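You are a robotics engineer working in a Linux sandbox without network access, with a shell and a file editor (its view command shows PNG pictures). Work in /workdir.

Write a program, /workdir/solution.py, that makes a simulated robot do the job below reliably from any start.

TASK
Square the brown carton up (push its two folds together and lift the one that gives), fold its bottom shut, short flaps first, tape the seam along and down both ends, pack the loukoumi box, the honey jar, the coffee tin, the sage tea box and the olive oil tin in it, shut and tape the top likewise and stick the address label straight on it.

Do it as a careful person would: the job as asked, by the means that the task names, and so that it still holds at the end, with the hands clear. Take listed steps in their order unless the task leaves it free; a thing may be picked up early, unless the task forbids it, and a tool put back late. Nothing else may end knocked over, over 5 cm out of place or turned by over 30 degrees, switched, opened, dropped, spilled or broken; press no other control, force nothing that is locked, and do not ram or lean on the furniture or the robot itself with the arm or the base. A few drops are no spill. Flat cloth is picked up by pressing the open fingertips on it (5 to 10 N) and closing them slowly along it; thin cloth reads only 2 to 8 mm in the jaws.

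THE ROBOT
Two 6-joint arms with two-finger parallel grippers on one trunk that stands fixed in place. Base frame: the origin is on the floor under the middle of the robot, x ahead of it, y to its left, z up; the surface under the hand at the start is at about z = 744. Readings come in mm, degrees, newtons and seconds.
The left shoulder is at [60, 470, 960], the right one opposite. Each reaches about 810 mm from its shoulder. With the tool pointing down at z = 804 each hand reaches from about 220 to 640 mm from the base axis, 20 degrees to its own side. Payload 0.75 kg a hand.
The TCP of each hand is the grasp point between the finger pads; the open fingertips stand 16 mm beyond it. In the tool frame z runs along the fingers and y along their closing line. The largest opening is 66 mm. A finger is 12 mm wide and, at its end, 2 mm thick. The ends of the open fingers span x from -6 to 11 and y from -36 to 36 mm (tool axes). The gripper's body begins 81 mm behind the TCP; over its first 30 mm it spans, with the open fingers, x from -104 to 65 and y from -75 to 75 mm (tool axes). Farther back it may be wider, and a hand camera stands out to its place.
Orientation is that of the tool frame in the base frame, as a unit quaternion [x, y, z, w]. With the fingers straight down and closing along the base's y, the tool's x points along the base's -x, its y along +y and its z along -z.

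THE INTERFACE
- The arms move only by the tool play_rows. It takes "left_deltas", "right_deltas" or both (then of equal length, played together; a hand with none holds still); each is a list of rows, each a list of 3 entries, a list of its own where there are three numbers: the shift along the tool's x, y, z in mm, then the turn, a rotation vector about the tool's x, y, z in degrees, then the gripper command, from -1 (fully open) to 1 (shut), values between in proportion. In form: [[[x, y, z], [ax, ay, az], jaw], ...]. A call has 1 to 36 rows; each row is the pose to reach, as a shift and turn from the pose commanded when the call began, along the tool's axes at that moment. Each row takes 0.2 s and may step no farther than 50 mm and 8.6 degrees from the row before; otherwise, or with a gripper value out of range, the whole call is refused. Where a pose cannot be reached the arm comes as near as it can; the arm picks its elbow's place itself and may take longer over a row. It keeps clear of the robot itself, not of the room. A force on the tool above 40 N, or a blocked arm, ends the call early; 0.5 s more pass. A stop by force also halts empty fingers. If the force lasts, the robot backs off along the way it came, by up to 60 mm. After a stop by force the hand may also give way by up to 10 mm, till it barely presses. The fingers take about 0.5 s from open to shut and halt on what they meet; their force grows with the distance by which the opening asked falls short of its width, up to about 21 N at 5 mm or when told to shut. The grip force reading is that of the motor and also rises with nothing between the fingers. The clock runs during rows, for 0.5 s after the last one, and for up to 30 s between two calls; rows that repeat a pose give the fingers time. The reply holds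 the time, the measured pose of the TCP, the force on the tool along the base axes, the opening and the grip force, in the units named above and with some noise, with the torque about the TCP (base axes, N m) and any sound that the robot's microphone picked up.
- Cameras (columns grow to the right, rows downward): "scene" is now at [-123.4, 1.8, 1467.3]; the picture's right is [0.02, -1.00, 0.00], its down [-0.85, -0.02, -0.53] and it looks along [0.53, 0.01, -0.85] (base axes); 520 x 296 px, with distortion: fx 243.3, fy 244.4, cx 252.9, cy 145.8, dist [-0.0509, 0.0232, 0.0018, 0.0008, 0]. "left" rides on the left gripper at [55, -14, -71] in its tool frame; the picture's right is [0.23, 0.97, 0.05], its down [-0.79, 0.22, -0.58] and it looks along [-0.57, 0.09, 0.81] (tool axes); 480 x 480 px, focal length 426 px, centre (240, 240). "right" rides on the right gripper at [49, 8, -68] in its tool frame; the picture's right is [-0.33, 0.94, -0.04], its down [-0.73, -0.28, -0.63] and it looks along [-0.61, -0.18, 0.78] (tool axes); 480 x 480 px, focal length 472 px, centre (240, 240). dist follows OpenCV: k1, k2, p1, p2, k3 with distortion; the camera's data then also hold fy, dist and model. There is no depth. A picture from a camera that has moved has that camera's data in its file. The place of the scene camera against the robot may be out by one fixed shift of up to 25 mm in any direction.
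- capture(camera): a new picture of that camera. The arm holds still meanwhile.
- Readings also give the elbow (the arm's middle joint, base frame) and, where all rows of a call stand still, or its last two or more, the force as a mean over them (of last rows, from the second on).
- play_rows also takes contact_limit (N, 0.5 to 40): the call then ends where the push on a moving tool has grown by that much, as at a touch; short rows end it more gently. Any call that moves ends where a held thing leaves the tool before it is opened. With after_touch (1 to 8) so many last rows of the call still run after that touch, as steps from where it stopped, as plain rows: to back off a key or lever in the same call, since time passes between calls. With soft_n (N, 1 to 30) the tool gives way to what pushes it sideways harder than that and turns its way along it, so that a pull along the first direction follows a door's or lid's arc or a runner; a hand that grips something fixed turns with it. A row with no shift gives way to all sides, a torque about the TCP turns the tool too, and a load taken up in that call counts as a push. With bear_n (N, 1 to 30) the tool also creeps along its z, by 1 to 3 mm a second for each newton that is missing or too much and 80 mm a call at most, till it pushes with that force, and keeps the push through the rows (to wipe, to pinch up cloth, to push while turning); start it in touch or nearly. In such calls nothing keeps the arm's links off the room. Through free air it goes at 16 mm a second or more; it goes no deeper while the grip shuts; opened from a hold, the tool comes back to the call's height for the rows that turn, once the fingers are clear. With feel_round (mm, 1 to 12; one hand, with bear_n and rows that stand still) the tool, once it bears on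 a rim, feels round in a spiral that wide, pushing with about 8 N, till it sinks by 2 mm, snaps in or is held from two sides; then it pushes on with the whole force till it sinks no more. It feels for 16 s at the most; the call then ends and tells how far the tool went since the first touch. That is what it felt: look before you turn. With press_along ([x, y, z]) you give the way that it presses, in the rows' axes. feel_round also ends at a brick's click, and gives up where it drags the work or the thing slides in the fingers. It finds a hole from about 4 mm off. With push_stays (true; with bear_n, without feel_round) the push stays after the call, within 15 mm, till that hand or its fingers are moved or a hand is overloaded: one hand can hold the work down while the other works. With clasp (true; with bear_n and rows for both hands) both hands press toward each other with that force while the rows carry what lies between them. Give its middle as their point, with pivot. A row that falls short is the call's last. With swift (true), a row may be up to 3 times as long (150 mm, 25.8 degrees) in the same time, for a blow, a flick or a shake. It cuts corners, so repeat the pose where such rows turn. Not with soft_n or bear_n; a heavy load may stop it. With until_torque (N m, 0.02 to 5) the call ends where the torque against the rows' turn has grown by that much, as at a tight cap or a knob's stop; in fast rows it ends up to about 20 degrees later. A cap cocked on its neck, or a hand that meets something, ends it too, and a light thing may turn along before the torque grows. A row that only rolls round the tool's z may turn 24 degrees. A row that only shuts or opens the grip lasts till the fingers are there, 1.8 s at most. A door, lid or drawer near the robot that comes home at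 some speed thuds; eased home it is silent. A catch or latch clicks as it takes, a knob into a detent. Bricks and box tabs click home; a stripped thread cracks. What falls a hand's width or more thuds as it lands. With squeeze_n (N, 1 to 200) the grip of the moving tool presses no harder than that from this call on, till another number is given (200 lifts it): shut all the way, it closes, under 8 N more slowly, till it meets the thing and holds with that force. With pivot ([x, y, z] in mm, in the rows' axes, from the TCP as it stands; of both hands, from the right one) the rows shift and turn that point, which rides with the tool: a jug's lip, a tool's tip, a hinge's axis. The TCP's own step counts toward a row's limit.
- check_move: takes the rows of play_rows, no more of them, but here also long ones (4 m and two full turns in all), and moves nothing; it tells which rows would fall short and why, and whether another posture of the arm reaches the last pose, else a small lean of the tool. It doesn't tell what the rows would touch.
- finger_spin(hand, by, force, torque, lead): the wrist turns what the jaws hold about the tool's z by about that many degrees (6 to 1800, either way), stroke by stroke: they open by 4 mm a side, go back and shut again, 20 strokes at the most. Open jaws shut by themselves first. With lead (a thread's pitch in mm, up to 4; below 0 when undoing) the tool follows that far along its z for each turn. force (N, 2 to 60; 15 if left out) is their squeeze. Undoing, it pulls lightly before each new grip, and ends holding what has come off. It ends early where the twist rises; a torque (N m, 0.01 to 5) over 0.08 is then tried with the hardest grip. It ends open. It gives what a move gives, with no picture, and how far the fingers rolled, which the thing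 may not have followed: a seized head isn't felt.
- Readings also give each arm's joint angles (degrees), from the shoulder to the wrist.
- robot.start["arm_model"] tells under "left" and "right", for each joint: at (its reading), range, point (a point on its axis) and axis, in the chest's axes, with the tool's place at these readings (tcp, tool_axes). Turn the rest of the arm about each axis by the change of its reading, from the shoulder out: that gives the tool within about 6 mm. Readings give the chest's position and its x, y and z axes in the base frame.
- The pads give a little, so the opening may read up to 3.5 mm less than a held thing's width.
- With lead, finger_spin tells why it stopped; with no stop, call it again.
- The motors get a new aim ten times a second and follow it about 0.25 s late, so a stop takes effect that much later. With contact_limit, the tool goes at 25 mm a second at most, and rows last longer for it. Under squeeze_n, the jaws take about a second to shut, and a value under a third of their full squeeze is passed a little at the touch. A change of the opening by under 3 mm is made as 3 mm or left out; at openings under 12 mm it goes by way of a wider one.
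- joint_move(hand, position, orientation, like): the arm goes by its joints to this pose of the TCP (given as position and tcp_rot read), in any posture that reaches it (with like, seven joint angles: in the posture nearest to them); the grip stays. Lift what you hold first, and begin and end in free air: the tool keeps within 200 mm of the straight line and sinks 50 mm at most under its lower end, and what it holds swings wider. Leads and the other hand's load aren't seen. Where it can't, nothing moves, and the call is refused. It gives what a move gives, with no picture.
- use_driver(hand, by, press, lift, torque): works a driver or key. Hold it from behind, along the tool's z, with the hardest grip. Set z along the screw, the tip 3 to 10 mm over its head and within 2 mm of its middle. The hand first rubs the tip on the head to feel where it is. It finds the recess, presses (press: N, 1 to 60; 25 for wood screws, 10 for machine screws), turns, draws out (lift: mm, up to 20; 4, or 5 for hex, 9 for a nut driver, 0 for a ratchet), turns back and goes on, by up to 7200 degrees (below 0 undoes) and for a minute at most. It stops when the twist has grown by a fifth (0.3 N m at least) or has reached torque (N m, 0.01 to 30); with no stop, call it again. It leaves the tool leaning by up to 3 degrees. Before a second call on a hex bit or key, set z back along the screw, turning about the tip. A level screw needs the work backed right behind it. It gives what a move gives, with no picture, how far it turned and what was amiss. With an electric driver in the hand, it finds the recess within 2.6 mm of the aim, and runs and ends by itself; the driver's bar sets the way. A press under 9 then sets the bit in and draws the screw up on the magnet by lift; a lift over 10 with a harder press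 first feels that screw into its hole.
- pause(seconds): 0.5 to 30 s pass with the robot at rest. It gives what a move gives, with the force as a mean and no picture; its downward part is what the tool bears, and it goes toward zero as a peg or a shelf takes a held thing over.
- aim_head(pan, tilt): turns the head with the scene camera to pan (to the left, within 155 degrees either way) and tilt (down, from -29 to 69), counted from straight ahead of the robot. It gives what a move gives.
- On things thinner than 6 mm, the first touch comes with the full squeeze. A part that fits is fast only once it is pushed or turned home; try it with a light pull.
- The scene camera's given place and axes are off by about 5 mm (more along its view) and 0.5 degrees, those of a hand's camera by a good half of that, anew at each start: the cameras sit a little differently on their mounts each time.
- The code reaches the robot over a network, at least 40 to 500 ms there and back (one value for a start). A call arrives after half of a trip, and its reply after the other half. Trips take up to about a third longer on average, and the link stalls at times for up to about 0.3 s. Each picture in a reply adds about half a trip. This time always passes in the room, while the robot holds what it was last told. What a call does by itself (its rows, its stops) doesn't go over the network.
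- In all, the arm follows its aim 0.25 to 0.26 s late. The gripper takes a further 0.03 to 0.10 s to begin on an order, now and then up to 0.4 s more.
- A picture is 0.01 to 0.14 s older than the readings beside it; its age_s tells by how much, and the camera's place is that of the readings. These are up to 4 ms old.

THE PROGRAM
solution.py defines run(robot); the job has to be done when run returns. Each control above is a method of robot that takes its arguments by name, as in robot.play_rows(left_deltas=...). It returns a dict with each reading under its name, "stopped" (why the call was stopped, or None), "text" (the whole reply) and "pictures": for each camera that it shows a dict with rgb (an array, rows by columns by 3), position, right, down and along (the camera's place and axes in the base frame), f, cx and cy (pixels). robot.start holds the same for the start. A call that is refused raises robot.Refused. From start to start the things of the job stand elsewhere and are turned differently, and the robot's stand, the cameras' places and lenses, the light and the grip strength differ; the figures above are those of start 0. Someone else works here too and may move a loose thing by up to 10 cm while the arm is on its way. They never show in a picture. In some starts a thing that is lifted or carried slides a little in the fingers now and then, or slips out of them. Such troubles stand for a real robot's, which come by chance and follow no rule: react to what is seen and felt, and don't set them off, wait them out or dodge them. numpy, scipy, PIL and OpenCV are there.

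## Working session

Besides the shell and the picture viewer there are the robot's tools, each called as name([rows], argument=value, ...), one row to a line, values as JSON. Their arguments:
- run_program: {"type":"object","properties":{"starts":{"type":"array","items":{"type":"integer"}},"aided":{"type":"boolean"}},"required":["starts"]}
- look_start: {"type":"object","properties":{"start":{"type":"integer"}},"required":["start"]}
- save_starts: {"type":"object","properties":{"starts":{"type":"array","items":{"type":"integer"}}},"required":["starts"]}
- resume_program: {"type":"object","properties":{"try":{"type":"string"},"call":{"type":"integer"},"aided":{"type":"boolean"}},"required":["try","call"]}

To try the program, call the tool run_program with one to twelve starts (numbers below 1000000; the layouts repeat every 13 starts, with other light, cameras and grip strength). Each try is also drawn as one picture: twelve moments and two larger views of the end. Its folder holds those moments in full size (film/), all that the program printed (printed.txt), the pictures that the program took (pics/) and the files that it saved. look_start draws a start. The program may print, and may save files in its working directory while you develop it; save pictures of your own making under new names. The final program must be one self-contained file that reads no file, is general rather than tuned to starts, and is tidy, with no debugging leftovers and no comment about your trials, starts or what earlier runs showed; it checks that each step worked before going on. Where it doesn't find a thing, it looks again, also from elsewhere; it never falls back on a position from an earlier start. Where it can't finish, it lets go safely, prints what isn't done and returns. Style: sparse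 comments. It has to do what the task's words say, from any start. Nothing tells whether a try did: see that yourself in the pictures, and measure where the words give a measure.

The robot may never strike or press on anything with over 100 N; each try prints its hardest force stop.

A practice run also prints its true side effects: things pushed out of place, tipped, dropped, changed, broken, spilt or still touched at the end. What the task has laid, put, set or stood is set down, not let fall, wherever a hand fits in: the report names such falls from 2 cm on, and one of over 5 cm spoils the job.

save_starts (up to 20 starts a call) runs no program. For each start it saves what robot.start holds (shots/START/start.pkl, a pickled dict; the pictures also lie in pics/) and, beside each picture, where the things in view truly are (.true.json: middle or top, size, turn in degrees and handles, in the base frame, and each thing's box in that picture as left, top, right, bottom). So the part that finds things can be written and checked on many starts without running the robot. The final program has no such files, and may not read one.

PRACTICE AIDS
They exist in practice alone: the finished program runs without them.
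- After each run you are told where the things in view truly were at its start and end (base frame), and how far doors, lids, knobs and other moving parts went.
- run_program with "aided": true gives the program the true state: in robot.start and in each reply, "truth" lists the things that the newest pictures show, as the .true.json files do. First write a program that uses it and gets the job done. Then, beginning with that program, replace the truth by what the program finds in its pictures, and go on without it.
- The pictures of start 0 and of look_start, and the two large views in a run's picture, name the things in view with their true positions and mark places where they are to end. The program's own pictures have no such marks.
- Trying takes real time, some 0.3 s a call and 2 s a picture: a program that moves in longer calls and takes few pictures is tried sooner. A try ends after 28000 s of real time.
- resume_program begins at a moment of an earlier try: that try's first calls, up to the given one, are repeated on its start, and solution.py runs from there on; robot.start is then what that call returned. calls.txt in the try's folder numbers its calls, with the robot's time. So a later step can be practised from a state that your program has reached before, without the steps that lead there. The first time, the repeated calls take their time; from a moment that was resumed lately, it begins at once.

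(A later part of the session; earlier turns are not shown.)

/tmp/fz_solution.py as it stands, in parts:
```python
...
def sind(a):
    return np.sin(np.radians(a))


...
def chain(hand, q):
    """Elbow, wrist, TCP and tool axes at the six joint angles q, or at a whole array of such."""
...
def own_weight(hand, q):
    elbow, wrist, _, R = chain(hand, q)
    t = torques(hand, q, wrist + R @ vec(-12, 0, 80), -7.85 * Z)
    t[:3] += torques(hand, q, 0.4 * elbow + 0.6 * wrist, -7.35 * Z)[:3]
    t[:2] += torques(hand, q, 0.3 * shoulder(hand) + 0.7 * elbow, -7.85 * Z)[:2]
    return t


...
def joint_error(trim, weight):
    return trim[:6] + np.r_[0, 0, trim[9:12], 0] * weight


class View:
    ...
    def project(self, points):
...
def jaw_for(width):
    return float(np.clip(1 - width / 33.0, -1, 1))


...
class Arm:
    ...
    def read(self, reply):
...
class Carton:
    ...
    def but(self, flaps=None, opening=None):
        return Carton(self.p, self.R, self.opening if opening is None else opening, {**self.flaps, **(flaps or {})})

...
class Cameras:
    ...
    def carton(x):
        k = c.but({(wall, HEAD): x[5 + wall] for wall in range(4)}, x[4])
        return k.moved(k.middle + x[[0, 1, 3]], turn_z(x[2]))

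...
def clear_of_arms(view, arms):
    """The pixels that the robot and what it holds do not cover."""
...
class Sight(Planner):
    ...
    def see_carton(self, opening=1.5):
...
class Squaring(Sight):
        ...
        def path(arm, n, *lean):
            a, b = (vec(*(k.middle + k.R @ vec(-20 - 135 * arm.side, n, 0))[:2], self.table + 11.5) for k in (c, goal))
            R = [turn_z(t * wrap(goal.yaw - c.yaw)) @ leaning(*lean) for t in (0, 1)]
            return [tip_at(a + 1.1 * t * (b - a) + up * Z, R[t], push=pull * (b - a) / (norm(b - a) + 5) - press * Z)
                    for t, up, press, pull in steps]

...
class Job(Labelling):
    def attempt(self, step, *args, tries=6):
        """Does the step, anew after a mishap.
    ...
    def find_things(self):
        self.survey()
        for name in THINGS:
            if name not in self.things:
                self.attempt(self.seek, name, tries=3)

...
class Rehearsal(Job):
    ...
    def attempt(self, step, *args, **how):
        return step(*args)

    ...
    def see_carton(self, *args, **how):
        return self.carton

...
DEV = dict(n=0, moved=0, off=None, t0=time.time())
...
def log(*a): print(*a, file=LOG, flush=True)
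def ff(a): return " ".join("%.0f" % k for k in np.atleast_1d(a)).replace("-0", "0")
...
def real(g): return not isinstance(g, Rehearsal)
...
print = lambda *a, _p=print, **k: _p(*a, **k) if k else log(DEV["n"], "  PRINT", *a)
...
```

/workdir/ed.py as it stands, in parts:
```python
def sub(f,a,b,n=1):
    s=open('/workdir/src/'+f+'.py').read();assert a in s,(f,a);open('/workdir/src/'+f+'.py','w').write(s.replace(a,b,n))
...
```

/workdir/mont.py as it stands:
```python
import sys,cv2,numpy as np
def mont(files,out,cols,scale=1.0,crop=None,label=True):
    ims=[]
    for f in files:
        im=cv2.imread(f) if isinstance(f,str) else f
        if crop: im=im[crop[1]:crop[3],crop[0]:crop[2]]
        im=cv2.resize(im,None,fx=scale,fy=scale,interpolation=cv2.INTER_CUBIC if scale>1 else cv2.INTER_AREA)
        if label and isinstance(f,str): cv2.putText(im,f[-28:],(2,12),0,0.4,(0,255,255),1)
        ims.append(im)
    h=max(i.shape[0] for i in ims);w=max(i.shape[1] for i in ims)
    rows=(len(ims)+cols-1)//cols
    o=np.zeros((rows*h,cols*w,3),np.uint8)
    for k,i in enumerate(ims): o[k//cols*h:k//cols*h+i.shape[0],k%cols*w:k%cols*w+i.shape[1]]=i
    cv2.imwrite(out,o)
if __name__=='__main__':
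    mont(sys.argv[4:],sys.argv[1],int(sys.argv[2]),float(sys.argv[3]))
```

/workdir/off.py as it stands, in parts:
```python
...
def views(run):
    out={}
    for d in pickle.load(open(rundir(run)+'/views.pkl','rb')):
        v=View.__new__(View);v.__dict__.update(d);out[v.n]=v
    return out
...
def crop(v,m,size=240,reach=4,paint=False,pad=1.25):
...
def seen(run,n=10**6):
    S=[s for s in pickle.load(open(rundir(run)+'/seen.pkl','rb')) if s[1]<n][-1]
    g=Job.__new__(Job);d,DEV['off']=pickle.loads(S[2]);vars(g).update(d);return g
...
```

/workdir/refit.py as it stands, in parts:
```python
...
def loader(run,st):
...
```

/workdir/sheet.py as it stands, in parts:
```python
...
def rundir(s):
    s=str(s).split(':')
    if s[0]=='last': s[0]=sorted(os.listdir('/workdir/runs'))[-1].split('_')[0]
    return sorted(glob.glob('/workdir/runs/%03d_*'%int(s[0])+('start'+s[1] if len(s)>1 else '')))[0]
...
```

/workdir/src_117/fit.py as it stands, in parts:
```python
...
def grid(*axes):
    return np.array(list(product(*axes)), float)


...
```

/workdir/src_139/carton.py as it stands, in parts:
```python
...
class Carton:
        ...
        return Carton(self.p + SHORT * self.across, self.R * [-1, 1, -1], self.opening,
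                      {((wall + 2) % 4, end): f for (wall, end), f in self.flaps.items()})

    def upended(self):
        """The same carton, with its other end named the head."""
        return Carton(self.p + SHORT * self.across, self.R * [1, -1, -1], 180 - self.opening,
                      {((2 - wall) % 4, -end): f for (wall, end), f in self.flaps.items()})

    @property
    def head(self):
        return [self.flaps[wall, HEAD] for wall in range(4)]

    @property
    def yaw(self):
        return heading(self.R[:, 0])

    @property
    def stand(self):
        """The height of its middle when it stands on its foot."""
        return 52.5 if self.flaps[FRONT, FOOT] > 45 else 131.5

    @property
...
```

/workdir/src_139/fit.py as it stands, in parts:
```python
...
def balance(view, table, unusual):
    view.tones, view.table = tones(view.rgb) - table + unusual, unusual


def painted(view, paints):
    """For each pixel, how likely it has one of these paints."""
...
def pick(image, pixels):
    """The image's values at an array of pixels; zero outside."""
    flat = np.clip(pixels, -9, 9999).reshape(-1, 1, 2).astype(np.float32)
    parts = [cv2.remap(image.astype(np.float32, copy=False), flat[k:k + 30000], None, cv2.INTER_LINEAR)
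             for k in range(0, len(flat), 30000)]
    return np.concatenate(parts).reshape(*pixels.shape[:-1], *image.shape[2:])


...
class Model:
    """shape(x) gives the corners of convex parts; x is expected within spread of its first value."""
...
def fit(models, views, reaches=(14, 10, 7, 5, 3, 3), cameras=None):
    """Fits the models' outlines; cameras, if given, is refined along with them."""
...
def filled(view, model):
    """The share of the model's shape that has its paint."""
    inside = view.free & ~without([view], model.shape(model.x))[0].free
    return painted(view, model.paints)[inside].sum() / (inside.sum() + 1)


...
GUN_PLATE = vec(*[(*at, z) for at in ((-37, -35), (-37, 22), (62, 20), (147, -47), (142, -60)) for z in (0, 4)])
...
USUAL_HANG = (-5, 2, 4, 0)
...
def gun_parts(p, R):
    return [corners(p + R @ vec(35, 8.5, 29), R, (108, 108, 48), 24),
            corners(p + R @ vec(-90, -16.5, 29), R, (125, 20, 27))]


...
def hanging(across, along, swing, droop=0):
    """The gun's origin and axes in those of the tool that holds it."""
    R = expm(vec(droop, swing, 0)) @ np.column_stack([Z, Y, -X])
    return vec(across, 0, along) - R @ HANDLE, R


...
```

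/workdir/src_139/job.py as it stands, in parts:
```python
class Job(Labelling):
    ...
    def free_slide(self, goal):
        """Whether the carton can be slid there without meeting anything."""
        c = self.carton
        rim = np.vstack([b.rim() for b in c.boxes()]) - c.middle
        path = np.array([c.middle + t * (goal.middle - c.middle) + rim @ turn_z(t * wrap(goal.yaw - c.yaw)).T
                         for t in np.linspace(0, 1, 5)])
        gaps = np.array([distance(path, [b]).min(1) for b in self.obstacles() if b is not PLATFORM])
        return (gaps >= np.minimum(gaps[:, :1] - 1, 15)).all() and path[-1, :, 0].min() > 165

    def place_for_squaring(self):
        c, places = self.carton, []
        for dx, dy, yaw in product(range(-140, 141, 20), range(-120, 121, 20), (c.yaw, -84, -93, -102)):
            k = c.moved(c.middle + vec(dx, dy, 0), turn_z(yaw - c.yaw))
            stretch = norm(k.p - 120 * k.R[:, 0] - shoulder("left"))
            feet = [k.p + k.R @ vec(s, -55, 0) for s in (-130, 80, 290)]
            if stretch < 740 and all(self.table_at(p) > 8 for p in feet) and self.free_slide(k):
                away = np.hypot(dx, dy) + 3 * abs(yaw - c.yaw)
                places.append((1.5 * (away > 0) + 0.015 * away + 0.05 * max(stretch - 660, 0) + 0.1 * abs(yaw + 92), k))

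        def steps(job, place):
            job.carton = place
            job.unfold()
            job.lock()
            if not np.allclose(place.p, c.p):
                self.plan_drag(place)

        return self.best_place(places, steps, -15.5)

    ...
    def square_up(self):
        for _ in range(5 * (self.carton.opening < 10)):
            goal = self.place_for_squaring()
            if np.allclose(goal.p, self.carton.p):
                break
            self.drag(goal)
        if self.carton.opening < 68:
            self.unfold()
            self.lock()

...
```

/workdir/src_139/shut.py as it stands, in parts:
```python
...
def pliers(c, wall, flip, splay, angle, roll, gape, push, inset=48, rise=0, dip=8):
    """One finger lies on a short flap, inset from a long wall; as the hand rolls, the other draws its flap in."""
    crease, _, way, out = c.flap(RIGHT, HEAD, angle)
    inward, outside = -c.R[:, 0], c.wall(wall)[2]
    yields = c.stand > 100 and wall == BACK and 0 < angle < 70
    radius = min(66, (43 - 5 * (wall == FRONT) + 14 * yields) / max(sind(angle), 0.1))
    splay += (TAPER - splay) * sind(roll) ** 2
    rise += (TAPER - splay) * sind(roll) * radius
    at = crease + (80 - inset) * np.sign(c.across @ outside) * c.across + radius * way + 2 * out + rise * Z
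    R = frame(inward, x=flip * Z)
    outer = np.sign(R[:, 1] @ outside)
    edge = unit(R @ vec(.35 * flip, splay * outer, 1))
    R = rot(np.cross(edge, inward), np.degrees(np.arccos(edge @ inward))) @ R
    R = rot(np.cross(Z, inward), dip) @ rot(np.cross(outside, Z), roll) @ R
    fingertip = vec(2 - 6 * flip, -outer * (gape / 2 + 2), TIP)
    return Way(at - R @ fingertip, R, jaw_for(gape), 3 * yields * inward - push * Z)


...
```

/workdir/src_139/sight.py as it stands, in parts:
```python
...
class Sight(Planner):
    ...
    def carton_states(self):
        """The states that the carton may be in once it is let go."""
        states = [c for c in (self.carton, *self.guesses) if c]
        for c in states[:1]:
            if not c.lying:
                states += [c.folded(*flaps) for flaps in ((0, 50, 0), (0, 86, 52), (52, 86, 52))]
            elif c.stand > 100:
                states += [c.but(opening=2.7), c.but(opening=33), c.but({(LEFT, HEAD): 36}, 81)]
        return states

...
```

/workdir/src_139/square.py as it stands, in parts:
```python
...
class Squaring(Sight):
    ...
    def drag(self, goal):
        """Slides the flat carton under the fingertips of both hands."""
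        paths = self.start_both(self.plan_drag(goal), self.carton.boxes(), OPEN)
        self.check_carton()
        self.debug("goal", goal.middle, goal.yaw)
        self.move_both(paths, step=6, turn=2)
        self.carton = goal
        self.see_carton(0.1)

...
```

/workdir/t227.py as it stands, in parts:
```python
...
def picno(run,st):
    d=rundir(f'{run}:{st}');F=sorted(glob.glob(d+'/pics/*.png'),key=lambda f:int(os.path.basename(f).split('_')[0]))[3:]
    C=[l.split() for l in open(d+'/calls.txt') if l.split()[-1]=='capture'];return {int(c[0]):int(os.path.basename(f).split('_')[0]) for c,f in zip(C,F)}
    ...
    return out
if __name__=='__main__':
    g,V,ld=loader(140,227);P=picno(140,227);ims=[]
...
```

View /workdir/v/a.png

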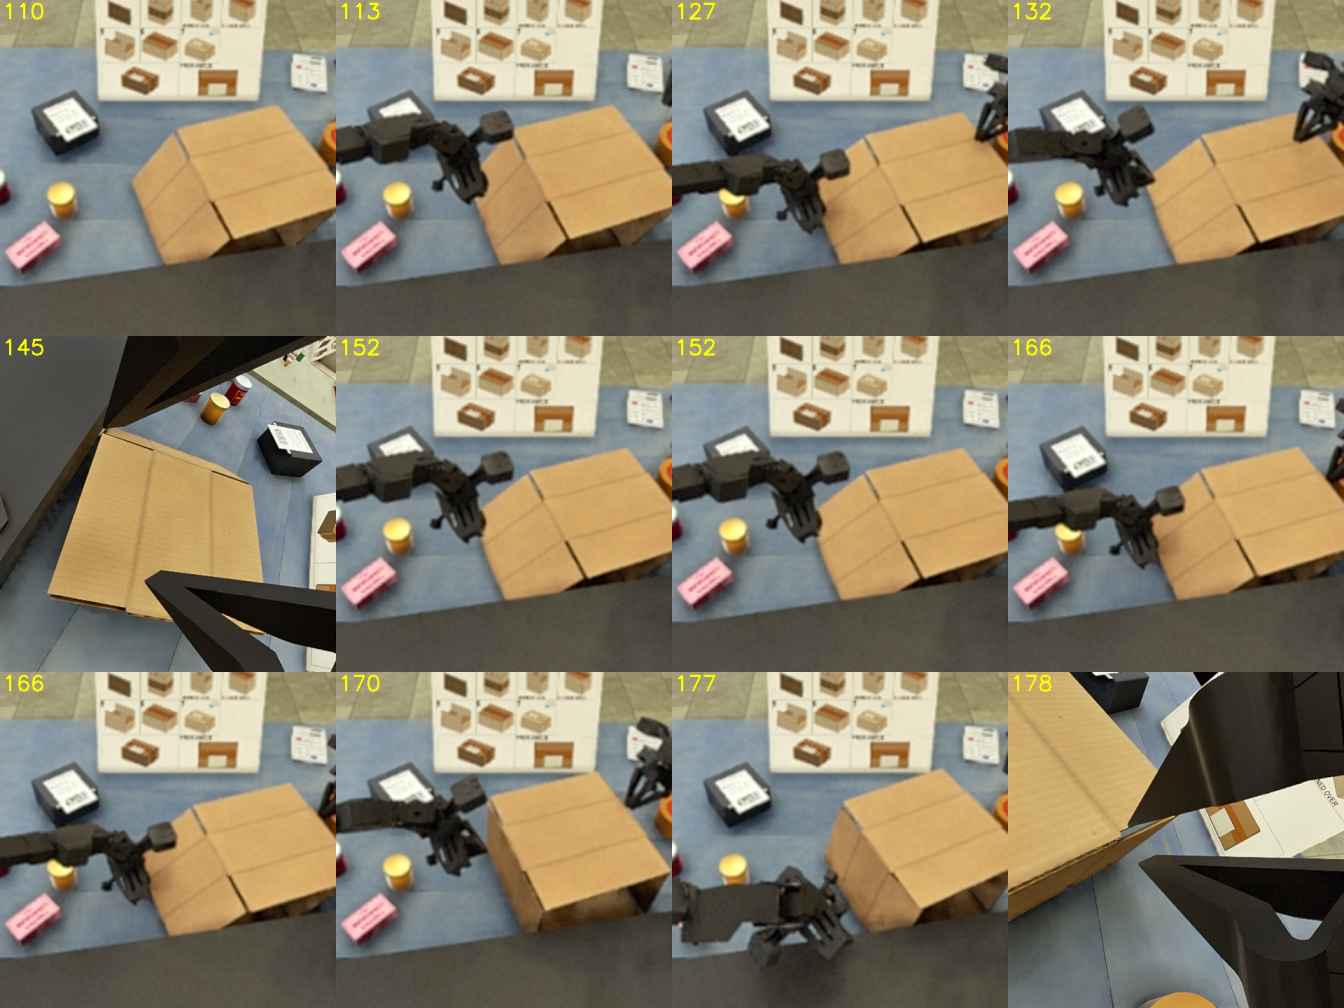

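```bash
cd /workdir && cat ed.py ph.py && cat > /tmp/x.py <<'E'
from ed import *
sub('carton','''    @property
    def head(self):''','''    @property
    def flat(self):
        return self.but(opening=2.7)

    @property
    def head(self):''')
sub('sight','c.but(opening=2.7), c.but(opening=33)','c.flat, c.but(opening=33)')
sub('square','''        c = self.carton
        steps = [(0, 100, 0, 0), (0, 10, 0, 0), (0, 0, 7, 0), (0, 0, 7, 5),
                 (1, 0, 7, 5), (1, 0, 7, 0), (1, 10, 0, 0), (1, 100, 0, 0)]
''','''        c, high = self.carton.flat, 95 + 110 * sind(self.carton.opening)
        steps = [(0, high, 0, 0), (0, 10, 0, 0), (0, 0, 7, 0), (0, 0, 7, 5),
                 (1, 0, 7, 5), (1, 0, 7, 0), (1, 10, 0, 0), (1, high, 0, 0)]
''')
sub('square','''"""Slides the flat carton under the fingertips of both hands."""''','''"""Slides the carton, pressed flat under the fingertips of both hands."""''')
sub('square','''        self.carton = goal
        self.see_carton(0.1)''','''        self.carton = goal.but(opening=self.carton.opening)
        self.see_carton(0.1 + 8 * (self.carton.opening > 10))''')
sub('square','''R, jaw_for(gape),
                          -(push + vigour * (push > 10)) * a - press * Z)''','''R,
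                          jaw_for(gape + 3.5 * out * (c.opening > 10)), -(push + vigour * (push > 10)) * a - press * Z)''')
sub('job','''        c = self.carton
        rim = np.vstack([b.rim()''','''        c = self.carton.flat
        rim = np.vstack([b.rim()''')
sub('job','c, places = self.carton, []','c, places = self.carton.flat, []')
sub('job','5 * (self.carton.opening < 10)','5 * (self.carton.opening < 60)')
E
PYTHONPATH=. python3 /tmp/x.py; cat > e3.py <<'E'
_lock=Job.lock
def slow_lock(g):
    if real(g): DEV['slow']=3
    try: _lock(g)
    finally: DEV['slow']=0
Job.lock=slow_lock
def main(robot):
    g=Job(robot);g.find_things();g.attempt(g.square_up,tries=3)
    return g
E
./mk e3.py
```

```text
def sub(f,a,b,n=1):
    s=open('/workdir/src/'+f+'.py').read();assert a in s,(f,a);open('/workdir/src/'+f+'.py','w').write(s.replace(a,b,n))
def put(f,text):
    """replaces the def of that name (method or function)"""
    import re
    s=open('/workdir/src/'+f+'.py').read();text=text.strip('\n')+'\n'
    ind,name=re.match(r'( *)def (\w+)',text).groups()
    m=re.search(rf'^{ind}def {name}\(.*\n(?:\n*{ind} .*\n)*',s,re.M);assert m,name
    open('/workdir/src/'+f+'.py','w').write(s[:m.start()]+text+s[m.end():])
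def cut(f,name):
    import re
    s=open('/workdir/src/'+f+'.py').read();m=re.search(rf'^( *)def {name}\(.*\n(?:\n*\1 .*\n)*\n?',s,re.M);open('/workdir/src/'+f+'.py','w').write(s[:m.start()]+s[m.end():])
PH=list(STEPS.values())[1:]+[Job.let_go]
```

run_program(starts=[227], aided=true)

```text
start 227: the program ran to its end; ended at 391 s after 163 calls; force stops 1, the hardest at 40 N; side effects: none; picture: runs/142_start227/film.png
truly, at the start (base frame, mm): loukoumi box middle [293.0, 139.0, 747.0], turned 126.0 degrees; brown carton inside top [270.0, -165.0, 815.0], turned -110.0 degrees; honey jar middle [382.0, 77.0, 762.0], turned 154.0 degrees; coffee tin middle [436.0, 216.0, 765.0], turned 58.0 degrees; sage tea box middle [415.0, 337.0, 764.0], turned 27.0 degrees; olive oil tin middle [314.0, 350.0, 765.0], turned -105.0 degrees; address label middle [579.0, 48.0, 806.0], turned -64.0 degrees; brown carton left wall middle [326.0, -142.0, 740.0], turned to 2.0 degrees (shut 90.0, open 0.0); brown carton left bottom flap middle [244.0, -113.0, 740.0], turned to 0.0 degrees (shut 90.0, open 0.0); brown carton left top flap middle [408.0, -172.0, 740.0], turned to 0.0 degrees (shut 90.0, open 0.0); label feeder middle [602.0, 59.0, 769.0], turned -64.0 degrees; brown carton front top flap middle [398.0, -211.0, 733.0], turned to 0.0 degrees (shut 90.0, open 0.0); brown carton back wall middle [258.0, -330.0, 742.0], turned to 178.0 degrees (shut 90.0, open 0.0); brown carton back bottom flap middle [172.0, -299.0, 742.0], turned to 0.0 degrees (shut 90.0, open 0.0); brown carton back top flap middle [344.0, -361.0, 742.0], turned to 0.0 degrees (shut 90.0, open 0.0)
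truly, at the end (base frame, mm): brown carton middle [370.0, -151.0, 734.0], turned -107.0 degrees; loukoumi box middle [293.0, 139.0, 747.0], turned 126.0 degrees; honey jar middle [382.0, 77.0, 762.0], turned 154.0 degrees; coffee tin middle [436.0, 216.0, 765.0], turned 58.0 degrees; olive oil tin middle [314.0, 350.0, 765.0], turned -105.0 degrees; address label middle [579.0, 48.0, 806.0], turned -64.0 degrees; brown carton left bottom flap middle [321.0, -44.0, 814.0], turned to 37.3 degrees (shut 90.0, open 0.0); brown carton left wall middle [404.0, -43.0, 816.0], turned to 83.5 degrees (shut 90.0, open 0.0); brown carton front bottom flap middle [283.0, -125.0, 734.0], turned to -2.1 degrees (shut 90.0, open 0.0); brown carton back bottom flap middle [280.0, -142.0, 898.0], turned to 0.1 degrees (shut 90.0, open 0.0); brown carton right wall middle [334.0, -276.0, 815.0], turned to 83.5 degrees (shut 90.0, open 0.0); brown carton right top flap middle [417.0, -302.0, 814.0], turned to -0.0 degrees (shut 90.0, open 0.0); brown carton back wall middle [367.0, -169.0, 897.0], turned to 96.5 degrees (shut 90.0, open 0.0); brown carton back top flap middle [455.0, -195.0, 896.0], turned to 0.1 degrees (shut 90.0, open 0.0); brown carton right bottom flap middle [250.0, -251.0, 816.0], turned to -0.0 degrees (shut 90.0, open 0.0); brown carton front top flap middle [458.0, -177.0, 733.0], turned to 0.3 degrees (shut 90.0, open 0.0)
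truly, parts that move: brown carton left wall turns from 90 (shut) to 0 (open) degrees: 2 at the start, 2 to 98.1 on the way, 83.5 at the end; brown carton left bottom flap turns from 90 (shut) to 0 (open) degrees: 0 at the start, 0 to 74.7 on the way, 37.3 at the end; brown carton left top flap turns from 90 (shut) to 0 (open) degrees: 0 at the start, 0 to 0 on the way, 0 at the end; brown carton front top flap turns from 90 (shut) to 0 (open) degrees: 0 at the start, 0 to 0.3 on the way, 0.3 at the end; brown carton back wall turns from 90 (shut) to 0 (open) degrees: 178 at the start, 82 to 178 on the way, 96.5 at the end; brown carton back bottom flap turns from 90 (shut) to 0 (open) degrees: 0 at the start, 0 to 0.1 on the way, 0.1 at the end; brown carton back top flap turns from 90 (shut) to 0 (open) degrees: 0 at the start, 0 to 0.1 on the way, 0.1 at the end; brown carton front bottom flap turns from 90 (shut) to 0 (open) degrees: 0 at the start, -2.1 to 0 on the way, -2.1 at the end
```

```bash
cd /workdir && ./lg 142:227 | sed -n '/== 6[0-9] square_up/,$p' | grep -v -e ' pic ' | grep -v -E '^[0-9]+ [lr] p' | cut -c1-170; ./lg 142:227 | grep -B3 -A3 '!!' | cut -c1-200
```

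```text
== 61 square_up 135s
== 61 drag 168s
 chose l 140 of 288 score -3.1 gap 23.3 tilt 20 toward -53 [62 41 68 -4 51 11]
 chose r 39 of 288 score -1.9 gap 23.5 tilt 20 toward -143 [30 18 109 -3 73 -6]
 dbg still 73 168 1 -1 -1
 dbg goal 354 -212 741 -102
 C 69 (363 -207 741) y-103 t0 o2 H[0 0 0 0] 0.74/505 err (-1 0 1) y-0.4 o0 H[0 nan 0 0]
== 69 unfold 210s
 chose l 1 of 6 score -3.4 gap 11.5 tilt 46 toward -103 [39 52 68 55 52 -96]
 chose r 0 of 20 score -2.1 gap 16.9 tilt 35 toward 77 [19 4 126 48 41 -3]
 dbg still 76 411 4 -1 0
 dbg table 39 25 19 12 -1 -2 -2 -2 58 45 22 11 9 9 9
82 !! stopped in row 5 (right hand): the force on the tool passed its limit at 40 N (the readings are from after the stop); the commanded pose is now the measured one 
82 TROUBLE unfold a move ended early (stopped in row 5 (right hand): the force on the tool passed its limit at 40 N (the readings are from after the stop))
82 PRINT Once more, as a move ended early (stopped in row 5 (right hand): the force on the tool passed its limit at 40 N (the readings are from after the stop)).
== 82 let_go 229s
 chose l 0 of 1 score -0.7 gap 166.0 tilt 0 toward -180 [-2 -17 111 0 85 -2]
 chose r 0 of 1 score -0.6 gap 166.9 tilt 0 toward -180 [-2 -17 112 0 85 -2]
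 chose l 56 of 270 score -6.9 gap 34.8 tilt 8 toward -117 [61 28 50 6 97 -23]
 chose r 6 of 270 score -1.6 gap 38.1 tilt 76 toward 52 [-31 -31 151 81 77 66]
 chose l 0 of 1 score -0.6 gap 166.0 tilt 0 toward -180 [-2 -17 111 0 85 -2]
 chose r 0 of 1 score -0.8 gap 32.4 tilt 0 toward -180 [-2 -17 112 0 85 -2]
 C 97 (364 -202 741) y-103 t0 o2 H[0 0 0 0] 0.82/726 0.82/739 err (0 0 1) y-0.2 o0 H[nan 0 0 nan]
== 97 square_up 261s
== 97 unfold 263s
 chose l 1 of 6 score -2.8 gap 10.3 tilt 46 toward -103 [39 51 70 56 51 -98]
 chose r 0 of 20 score -2.1 gap 16.9 tilt 35 toward 77 [19 5 125 48 41 -3]
 dbg still 77 408 4 -1 0
 dbg table 52 36 32 11 0 1 1 61 43 20 10 8 7 7
 C 111 (366 -188 785) y-102 t0 o36 H[0 0 0 0] 0.81/278 err (2 -2 -2) y0.4 o-2 H[nan nan nan -1]
 spy 113 (371 -163 831) y-104 t6 o98 H[nan nan nan 0] tips -111 35 -84 | 119 36 76 F 3 1 1 | -7 -3 18
 spy 115 (371 -162 817) y-104 t0 o92 H[nan 0 nan 0] tips -156 29 17 | 127 36 75 F 12 -11 -6 | -5 -3 17
 C 118 (371 -162 817) y-103 t0 o92 H[1 2 0 1] 0.69/351 err (1 0 0) y0.4 o-0 H[nan 2 0 1]
== 118 lock 319s
 chose l 9 of 256 score -2.4 gap 7.8 tilt 82 toward -88 [45 43 118 -48 -68 -31]
 spy 121 (371 -162 817) y-104 t0 o92 H[0 0 0 0] tips -139 -99 8 | 127 36 75 F -5 7 6 | -5 -2 17
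 spy 123 (370 -162 817) y-104 t0 o92 H[0 0 0 5] tips -120 -102 9 | 127 36 75 F -5 8 5 | -5 -3 17
 spy 125 (371 -162 817) y-104 t0 o92 H[0 0 0 27] tips -100 -97 9 | 127 36 75 F -6 13 8 | -5 -2 18
 spy 127 (370 -162 817) y-104 t0 o92 H[0 0 0 50] tips -84 -86 10 | 127 36 75 F -5 12 6 | -6 -3 18
 spy 129 (375 -162 817) y-106 t0 o91 H[0 0 0 63] tips -60 -86 9 | 127 36 76 F -7 11 6 | -5 -2 18
 spy 131 (378 -162 818) y-107 t0 o91 H[0 0 0 75] tips -46 -75 10 | 127 37 75 F -7 10 5 | -5 -3 18
 spy 133 (378 -162 818) y-107 t0 o91 H[0 0 0 57] tips -59 -93 13 | 127 37 75 F 5 -8 -10 | -5 -3 17
 spy 135 (378 -162 817) y-107 t0 o91 H[0 0 0 40] tips -76 -108 14 | 127 37 75 F 4 -8 -9 | -4 -2 17
 spy 137 (378 -162 817) y-107 t0 o91 H[0 0 0 37] tips -96 -118 13 | 127 37 75 F 3 -7 -9 | -5 -2 18
 spy 139 (378 -162 817) y-107 t0 o91 H[0 0 0 37] tips -119 -118 13 | 127 37 75 F 5 -6 -10 | -5 -2 17
 spy 141 (378 -162 817) y-107 t0 o91 H[0 0 0 37] tips -142 -114 12 | 127 37 75 F 4 -6 -10 | -5 -2 18
 spy 143 (378 -162 817) y-107 t0 o91 H[0 0 0 37] tips -149 -112 12 | 127 37 75 F 5 -6 -9 | -5 -2 17
 spy 144 (378 -162 817) y-107 t0 o91 H[0 0 0 37] tips -149 -112 12 | 127 37 75 F 5 -6 -9 | -5 -2 17
 spy 146 (378 -163 817) y-107 t0 o90 H[0 0 0 37] tips -151 -112 12 | 128 37 75 F 5 -7 -7 | 0 -1 2
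 spy 148 (378 -156 818) y-106 t1 o84 H[-2 0 0 37] tips -146 -108 10 | 137 34 77 F 5 -5 -9 | 2 0 -6
 spy 150 (378 -156 818) y-106 t1 o84 H[-2 0 0 37] tips -146 -108 10 | 149 34 85 F 4 -6 -8 | 9 2 -3
 spy 152 (378 -156 818) y-106 t1 o84 H[-2 0 0 37] tips -146 -108 10 | 163 34 93 F 4 -6 -8 | 0 0 -7
 spy 154 (378 -156 818) y-106 t1 o84 H[-2 0 0 37] tips -146 -108 10 | 172 35 109 F 4 -5 -8 | 0 1 -7
 spy 156 (378 -156 818) y-106 t1 o84 H[-2 0 0 37] tips -146 -108 10 | 182 35 123 F 4 -6 -8 | 0 1 -7
 spy 158 (378 -156 818) y-106 t1 o84 H[-2 0 0 37] tips -146 -108 10 | 192 36 138 F 4 -7 -7 | 1 2 -5
 spy 160 (378 -156 818) y-106 t1 o84 H[-2 0 0 37] tips -146 -108 10 | 199 37 147 F 4 -6 -8 | 1 0 -6
 C 163 (378 -156 817) y-106 t0 o84 H[1 1 0 30] 0.81/442 err (0 0 -1) y-0.2 o0 H[3 1 0 -7]
== 163 end 391s
 dbg table 39 25 19 12 -1 -2 -2 -2 58 45 22 11 9 9 9
81 l p [446 -6 751] e [5.4 4.4 1.5] [-0.2 0.1 0.6] q [46 61 54 23 55 -73] F [-12 15 6] w 2.2
81 r p [342 -434 751] e [-0.8 -10.8 0.6] [-0.2 0.1 -1.1] q [-15 26 139 64 41 -67] F [-12 -15 23] w 9.5
82 !! stopped in row 5 (right hand): the force on the tool passed its limit at 40 N (the readings are from after the stop); the commanded pose is now the measured one 
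82 l p [445 -6 751] e [5 4.2 1.8] [0.1 0.4 0.9] q [46 61 53 22 55 -73] F [-4 3 1] w 2.2
82 r p [343 -426 751] e [-7.8 -35.1 -92 ] [0.2 0.1 -0.8] q [-13 26 139 65 41 -67] F [1 3 -1] w 9.0
82 TROUBLE unfold a move ended early (stopped in row 5 (right hand): the force on the tool passed its limit at 40 N (the readings are from after the stop))
```

```bash
cd /workdir && cat runs/140_start224/printed.txt | cut -c1-200; python3 pp.py 140:224 l 140 215; Z=1.0 AT='[480,-350,800]' python3 pp.py 140:224 4 0.8 145 146 163 175 180 181 183 185 186 196 199 203
```

```text
Once more, as a move ended early (stopped in row 12 (right hand): the held thing left the tool).
Once more, as a move ended early (stopped in row 27 (right hand): the held thing left the tool).
Once more, as the red tape gun is not to be seen.
Once more, as the red tape gun is not to be seen.
Once more, as the red tape gun is not to be seen.
Stopped, as the red tape gun is not to be seen. Not done: shutting and taping its bottom, taping the bottom's other end, packing, shutting and taping its top, taping the top's other end, sticking the 
141s@397 142l@398 143s@398 145r@404 146s@405 159l@438 161r@445 164s@456 165s@458 166s@458 168r@464 170r@467 173r@480 174s@481 180s@497 181r@497 183s@504 185s@508 186l@508 196l@538 198r@546 201s@557 202s@558 203s@559 205r@567 207r@571 210l@589 212l@594 214r@607
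```

View /workdir/v/a.png

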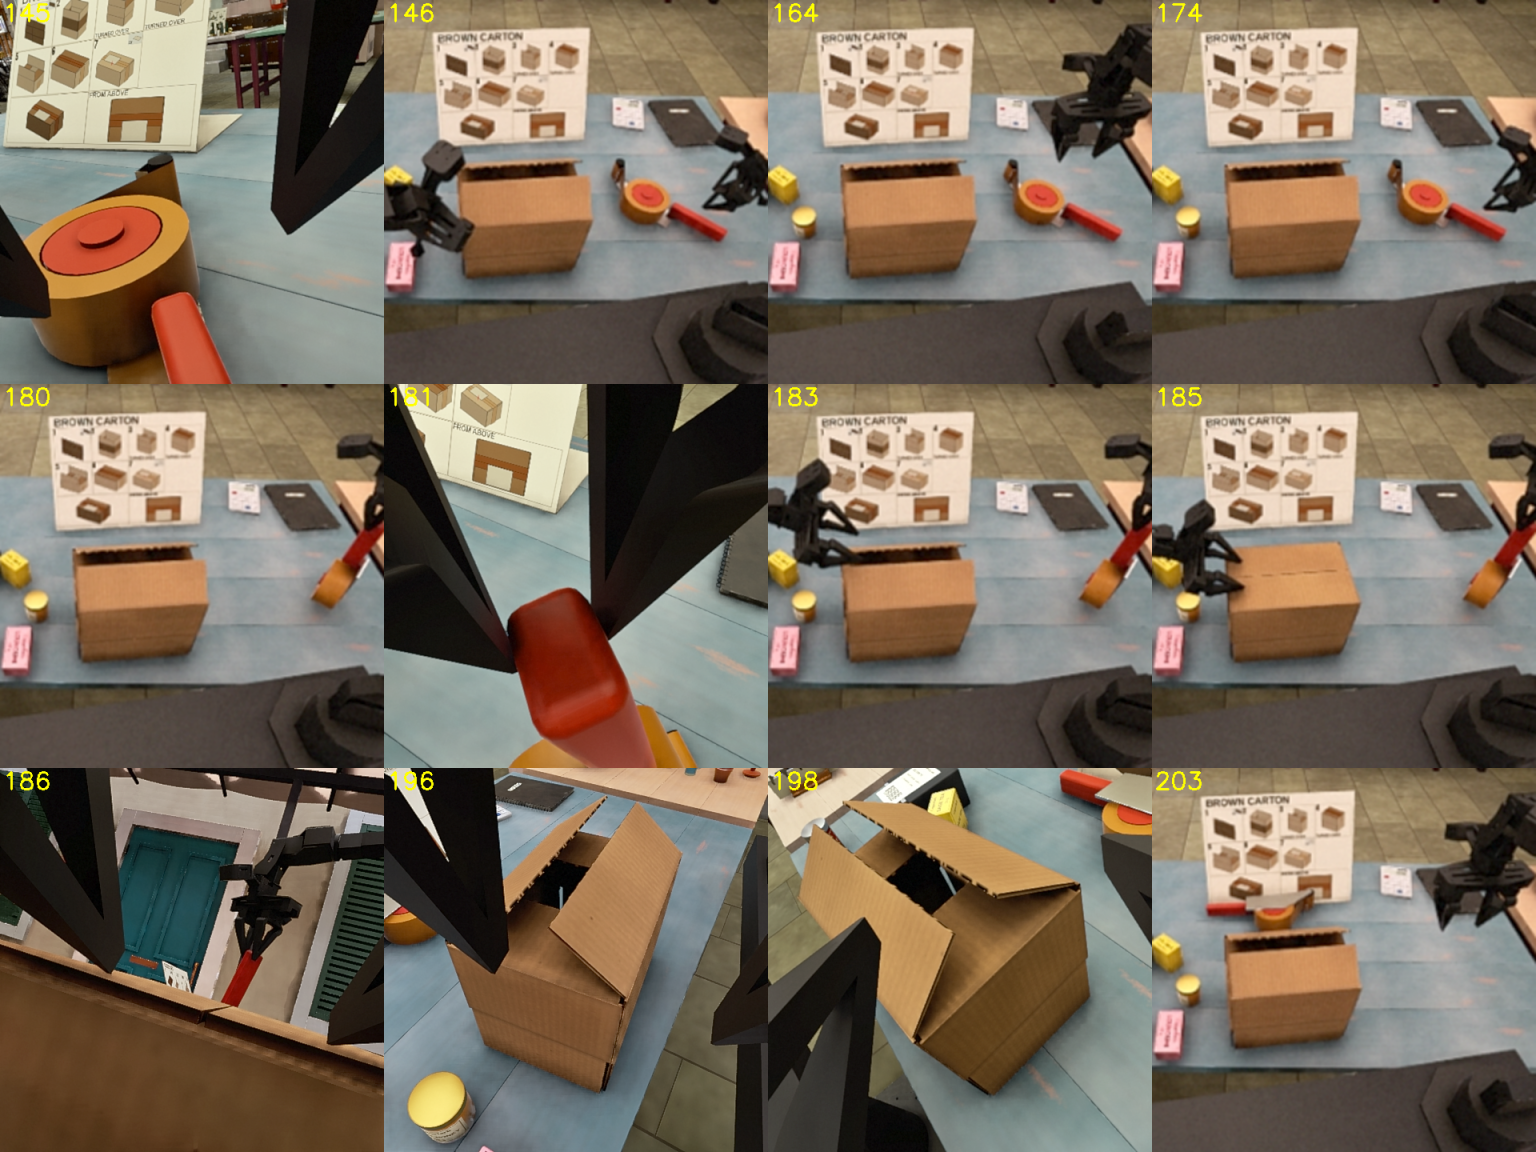

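```bash
cd /workdir && cat > cmp2.py <<'E'
import sys,cv2,numpy as np,os,glob,json
from mont import mont
from sheet import rundir
ims=[]
for r in sys.argv[2:]:
    d=rundir(r);F=sorted(glob.glob(d+'/pics/*.png'),key=lambda f:int(os.path.basename(f).split('_')[0]))[3:]
    C=[l.split() for l in open(d+'/calls.txt') if l.split()[-1]=='capture'];k=0
    for c,f in zip(C,F):
        if 'right' not in f or int(c[0])<100: continue
        im=cv2.imread(f).astype(float);red=((im[...,2]>2.2*im[...,1])&(im[...,2]>40)&(im[...,0]>0.35*im[...,1]))[150:400,150:330].mean()
        j=json.load(open(f[:-3]+'json'))
        if red>0.3 and j['position'][2]>950 and k<int(sys.argv[1]):
            k+=1;im=(255*(im/255.)**0.6).astype(np.uint8)[130:480,65:415].copy();cv2.putText(im,f"{r[4:]} {c[0]}",(3,26),0,1,(0,255,255),2);ims.append(im)
mont(ims,'/workdir/v/a.png',8,0.65)
E
python3 cmp2.py 3 140:224 140:221 140:222 140:223 140:225 140:228 140:233 138:213 138:214; grep -n -A8 -e '^HANDLE' -e '^def hanging' src/fit.py | head -50
```

```text
257:HANDLE, ROLLER, NOSE = vec(-92, -16.5, 29), vec(138, -52, 29), vec(151, -52, 0)
258-GUN_PLATE = vec(*[(*at, z) for at in ((-37, -35), (-37, 22), (62, 20), (147, -47), (142, -60)) for z in (0, 4)])
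259-GUN_TAPE = vec(*[(*at, z) for at in ((80, -5), (147, -57)) for z in (5, 53)])
260-GUN_BLOCKS = [((35, 5), (112, 120, 58)), ((115, -40), (80, 55, 58)), ((-88, -16.5), (134, 26, 34))]
261-GUN_BALLS = [(138, -52, 15, 14), (138, -52, 43, 14), (35, 8.5, 29, 56), (95, -30, 29, 30), (-40, -16.5, 29, 18)]
262-GUN_RESTS = {0: 0, 180: 4, -90: 21, 90: 7.5}    # by how much its nose points up when it lies rolled so far
263-USUAL_HANG = (-5, 2, 4, 0)
264-FRINGE = 1.7    # by which things are larger than their paint
265-
--
276:def hanging(across, along, swing, droop=0):
277-    """The gun's origin and axes in those of the tool that holds it."""
278-    R = expm(vec(droop, swing, 0)) @ np.column_stack([Z, Y, -X])
279-    return vec(across, 0, along) - R @ HANDLE, R
280-
281-
282-def thing_model(thing, slack=0.001):
283-    """Also has thing(x); slack is the share by which the size may differ. Only jars vary in their proportions."""
284-    def moved(x):
```

View /workdir/v/a.png

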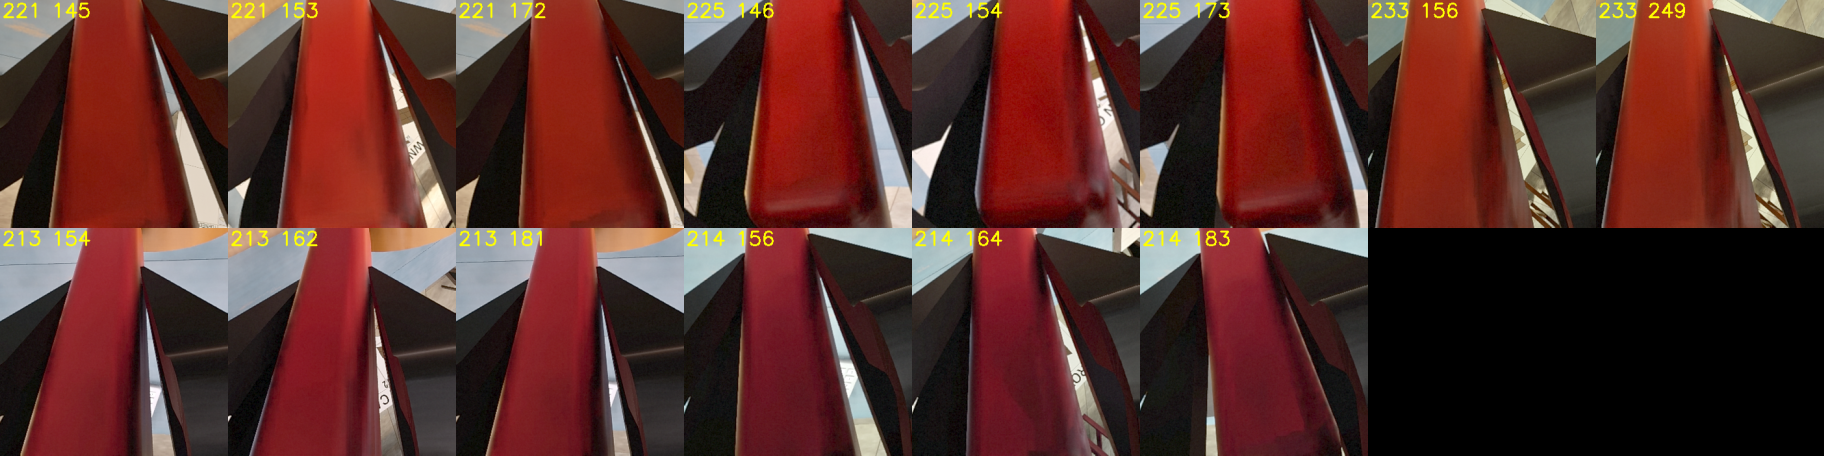

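```bash
cd /workdir && sed -n '/^def filled/,/^$/p;/^def gun_parts/,/^$/p' src/fit.py; cat > t224.py <<'E'
from t227 import *
def gfit(g,V,x0,ims=None,sp=(3,5,5,1)):
    arm=g.right
    def shape(x):
        p,R=hanging(*x);p,R=arm.p+arm.R@p,arm.R@R
        return gun_parts(p,R)+[p+GUN_PLATE@R.T]
    m=Model(shape,x0,sp,"orange","red");m.covered=True;fit([m],V,(26,20,14,10,7,5,3,2))
    if ims is not None: ims+=[i for i in (crop(v,m,260) for v in V) if i is not None]
    u=V[1].project(arm.p+grid((-10,0),(-5,0,5),(-40,-30,-20,-10))@arm.R.T)
    return '%.2f/%d %s f%.2f r%.2f'%(m.match,m.tries,ff(m.x[:3]),filled(V[1],m),pick(painted(V[1],('red','orange')),u).mean())
H=[USUAL_HANG,(-5,30,4,0),(0,62,25,0),(0,62,-25,0)]
if __name__=='__main__':
    g,V,ld=loader(140,224);P=picno(140,224);ims=[]
    v=ld(P[181]);a=g.right;a.true_q=a.q+joint_error(a.trim,own_weight('right',a.q));_,_,a.p,a.R=chain('right',a.true_q);a.p=a.p+a.trim[6:9];a.width=21;q=a.true_q
    v.free=clear_of_arms(v,[a]);s=ld(P[180]);a.true_q=q;s.free=clear_of_arms(s,g.arms)
    print(a.p,g.table,[gfit(g,[s,v],h,ims) for h in H])
    for d in sorted(glob.glob('runs/12[1-7]_*/log.txt'))[::2]:
        r=d.split('/')[1].replace('_start',':');L=[l for l in open(d) if l.startswith('   G ')];V=views(r)
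        for l in L[:2]:
            n=int(l.split()[1]);g=seen(r,n);W=[V[n-1],V[n]];g.right.held=[]
            for v in W: balance(v,*g.tints[v.hand])
            W[1].free=clear_of_arms(W[1],[g.right]);print(r,n,*[gfit(g,W,h) for h in H[:3]],sep=' | ')
    mont(ims,'v/a.png',8,0.8)
E
python3 t224.py; grep -h '^   G ' runs/1[0-3]*/log.txt | awk '{print $6}' | sort | head -20 | tr '\n' ' '
```

```text
def filled(view, model):
    """The share of the model's shape that has its paint."""
    inside = view.free & ~without([view], model.shape(model.x))[0].free
    return painted(view, model.paints)[inside].sum() / (inside.sum() + 1)

def gun_parts(p, R):
    return [corners(p + R @ vec(35, 8.5, 29), R, (108, 108, 48), 24),
            corners(p + R @ vec(-90, -16.5, 29), R, (125, 20, 27))]

[ 365.7 -632.8 1029.2] 743.61829285831 ['0.33/200 7 17 4 f0.42 r0.10', '0.33/173 7 22 4 f0.46 r0.10', '0.33/157 11 66 3 f0.93 r0.10', '0.27/157 14 63 0 f0.92 r0.10']
121:161 | 163 | 0.78/129 3 2 2 f0.94 r0.96 | 0.76/132 2 3 2 f0.94 r0.96 | 0.21/156 5 48 1 f0.94 r0.96
121:161 | 171 | 0.63/151 4 3 1 f0.91 r0.87 | 0.66/151 3 5 0 f0.91 r0.87 | 0.19/178 7 55 4 f0.91 r0.87
121:164 | 163 | 0.62/186 15 4 9 f0.90 r0.77 | 0.70/183 18 4 7 f0.90 r0.77 | 0.14/196 3 48 16 f0.92 r0.77
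121:164 | 171 | 0.82/194 22 0 4 f0.72 r0.48 | 0.81/194 22 0 4 f0.72 r0.48 | 0.79/194 21 1 4 f0.72 r0.48
121:166 | 165 | 0.70/136 -1 5 1 f0.92 r0.96 | 0.68/139 -1 6 1 f0.92 r0.96 | 0.14/137 2 58 20 f0.93 r0.96
121:166 | 173 | 0.68/157 -1 3 1 f0.94 r0.98 | 0.67/154 -1 4 1 f0.94 r0.98 | 0.13/171 -4 58 6 f0.93 r0.98
121:169 | 153 | 0.67/175 -4 5 10 f0.88 r0.99 | 0.67/176 -5 7 11 f0.89 r0.99 | 0.11/152 5 56 12 f0.86 r0.99
121:169 | 161 | 0.61/203 -1 5 9 f0.91 r0.99 | 0.59/202 -1 6 10 f0.91 r0.99 | 0.25/175 10 62 13 f0.86 r0.99
124:165 | 169 | 0.51/150 -2 2 9 f0.82 r0.98 | 0.49/155 -3 3 9 f0.82 r0.98 | 0.09/160 3 59 17 f0.76 r0.98
124:165 | 177 | 0.66/177 -4 6 11 f0.86 r0.99 | 0.64/176 -5 7 10 f0.86 r0.99 | 0.64/173 -3 11 7 f0.87 r0.99
124:169 | 153 | 0.72/170 -2 5 10 f0.90 r0.99 | 0.71/174 -2 7 10 f0.91 r0.99 | 0.16/152 5 55 10 f0.89 r0.99
124:169 | 161 | 0.66/203 0 5 10 f0.92 r0.99 | 0.68/200 0 6 10 f0.92 r0.99 | 0.25/170 12 63 13 f0.88 r0.99
124:66 | 170 | 0.85/154 -3 10 8 f0.93 r0.97 | 0.77/154 -5 12 8 f0.93 r0.97 | 0.25/169 6 57 13 f0.93 r0.97
124:66 | 178 | 0.57/182 1 3 9 f0.94 r0.98 | 0.58/182 1 3 9 f0.94 r0.98 | 0.21/166 10 54 11 f0.89 r0.98
124:71 | 161 | 0.78/229 -2 0 6 f0.69 r0.86 | 0.77/230 -2 1 6 f0.69 r0.86 | 0.16/229 4 53 8 f0.51 r0.86
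124:71 | 169 | 0.73/254 -1 -2 5 f0.72 r0.85 | 0.74/254 -1 -2 5 f0.72 r0.85 | 0.18/214 7 69 8 f0.55 r0.85
127:202 | 160 | 0.78/181 -2 2 2 f0.81 r0.97 | 0.75/186 -2 3 2 f0.81 r0.97 | 0.10/166 1 53 19 f0.66 r0.97
127:202 | 169 | 0.62/196 -2 2 2 f0.80 r0.95 | 0.64/192 -3 2 2 f0.81 r0.95 | 0.17/188 1 61 4 f0.70 r0.95
127:205 | 162 | 0.70/131 -5 6 8 f0.74 r0.57 | 0.66/134 -6 9 8 f0.74 r0.57 | 0.18/134 1 58 18 f0.56 r0.57
127:205 | 170 | 0.58/165 1 7 7 f0.92 r0.88 | 0.56/169 0 7 7 f0.92 r0.88 | 0.24/167 7 59 8 f0.86 r0.88
0.05/160 0.11/224 0.12/217 0.24/175 0.24/176 0.24/179 0.25/143 0.26/177 0.27/177 0.28/152 0.28/169 0.29/148 0.29/178 0.29/182 0.31/193 0.32/143 0.32/183 0.33/147 0.35/170 0.35/192 
```

View /workdir/v/a.png

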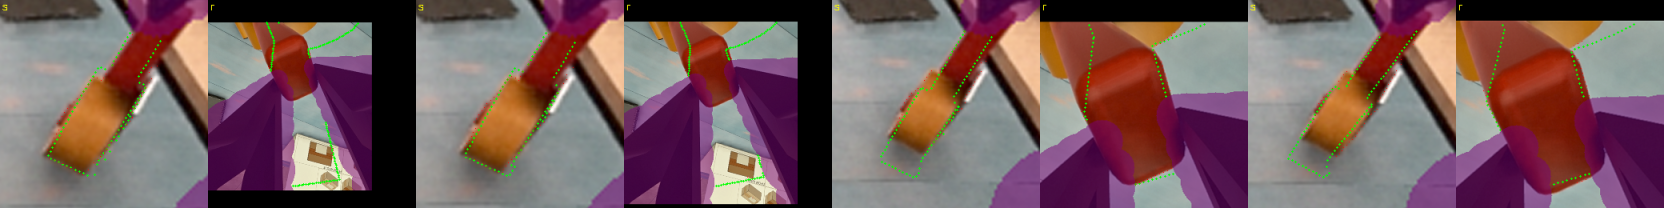

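```bash
cd /workdir && cat > gs.py <<'E'
import glob,re,numpy as np
A=[]
for f in sorted(glob.glob('runs/1[0-2][0-9]_*/log.txt')+glob.glob('runs/09[0-9]_*/log.txt')):
    T=open(f).read()
    for s in re.split(r'\n== ',T):
        if ' lay_strip' not in s.split('\n')[0]: continue
        G=[l for l in s.split('\n') if l.startswith('   G ')];lost=[l for l in s.split('\n') if 'TROUBLE' in l]
        g=[tuple(map(float,l.split()[2:5])) for l in G]
        if g: A.append((g[0][0],g[0][2],f.split('/')[1],s.split()[0],bool(lost),g[1:] ))
        if lost and ('held thing' in lost[0] or 'gun is not' in lost[0]): print(f.split('/')[1],s.split()[0],[l[5:] for l in G],lost[0][:4],lost[0][-70:])
print(len(A),np.percentile([a[:2] for a in A],(1,5,50,95,99),axis=0))
for a in sorted(A,key=lambda a:-a[1])[:10]: print(a)
E
python3 gs.py
```

```text
099_start32 513 ['524 -4 -36 242 0.61/158 0.48/49 true -16 -37 251', '532 -4 -36 242 0.08/163 0.07/146 true -19 -45 242'] 532  532   TROUBLE see_gun the tape gun is not in the hand as expected
112_start180 231 [] 238  e arm was stopped in row 10 (right hand): the held thing left the tool
112_start185 158 [] 165  e arm was stopped in row 12 (right hand): the held thing left the tool
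114_start178 552 ['563 -17 -36 234 0.12/217 true -102 -36 203'] 563  563   TROUBLE see_gun the tape gun is not in the hand as expected
114_start178 581 ['591 -21 -36 232 0.11/224 true -103 -37 201'] 591  591   TROUBLE see_gun the tape gun is not in the hand as expected
115_start186 143 [] 151  he arm was stopped in row 9 (right hand): the held thing left the tool
119_start197 150 ['161 50 -36 231 0.05/160 true 45 -41 238'] 161  161   TROUBLE see_gun the tape gun is not in the hand as expected
121_start164 567 [] 575  d early (stopped in row 11 (right hand): the held thing left the tool)
121_start169 227 ['238 32 -36 232 0.79/176 true 29 -37 233', '247 32 -36 239 0.76/200 true 31 -35 240'] 266  d early (stopped in row 35 (right hand): the held thing left the tool)
270 [[-22.31 226.  ]
 [-11.   228.  ]
 [ 11.   233.  ]
 [ 33.   242.  ]
 [ 43.31 247.  ]]
(-10.0, 249.0, '099_start34', '561', False, [(-11.0, -36.0, 251.0)])
(-5.0, 248.0, '099_start34', '478', False, [(-8.0, -36.0, 249.0)])
(-5.0, 247.0, '097_start23', '628', False, [(-14.0, -36.0, 252.0)])
(-6.0, 247.0, '099_start34', '243', False, [(-6.0, -36.0, 248.0)])
(-2.0, 246.0, '099_start34', '166', False, [(-4.0, -36.0, 247.0)])
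(2.0, 244.0, '097_start23', '167', False, [(-7.0, -36.0, 249.0)])
(5.0, 244.0, '099_start27', '223', False, [(2.0, -36.0, 246.0)])
(2.0, 243.0, '097_start23', '254', False, [(-6.0, -36.0, 247.0)])
(0.0, 243.0, '098_start27', '271', False, [(4.0, -36.0, 244.0)])
(5.0, 243.0, '098_start31', '449', False, [(6.0, -36.0, 243.0)])
```

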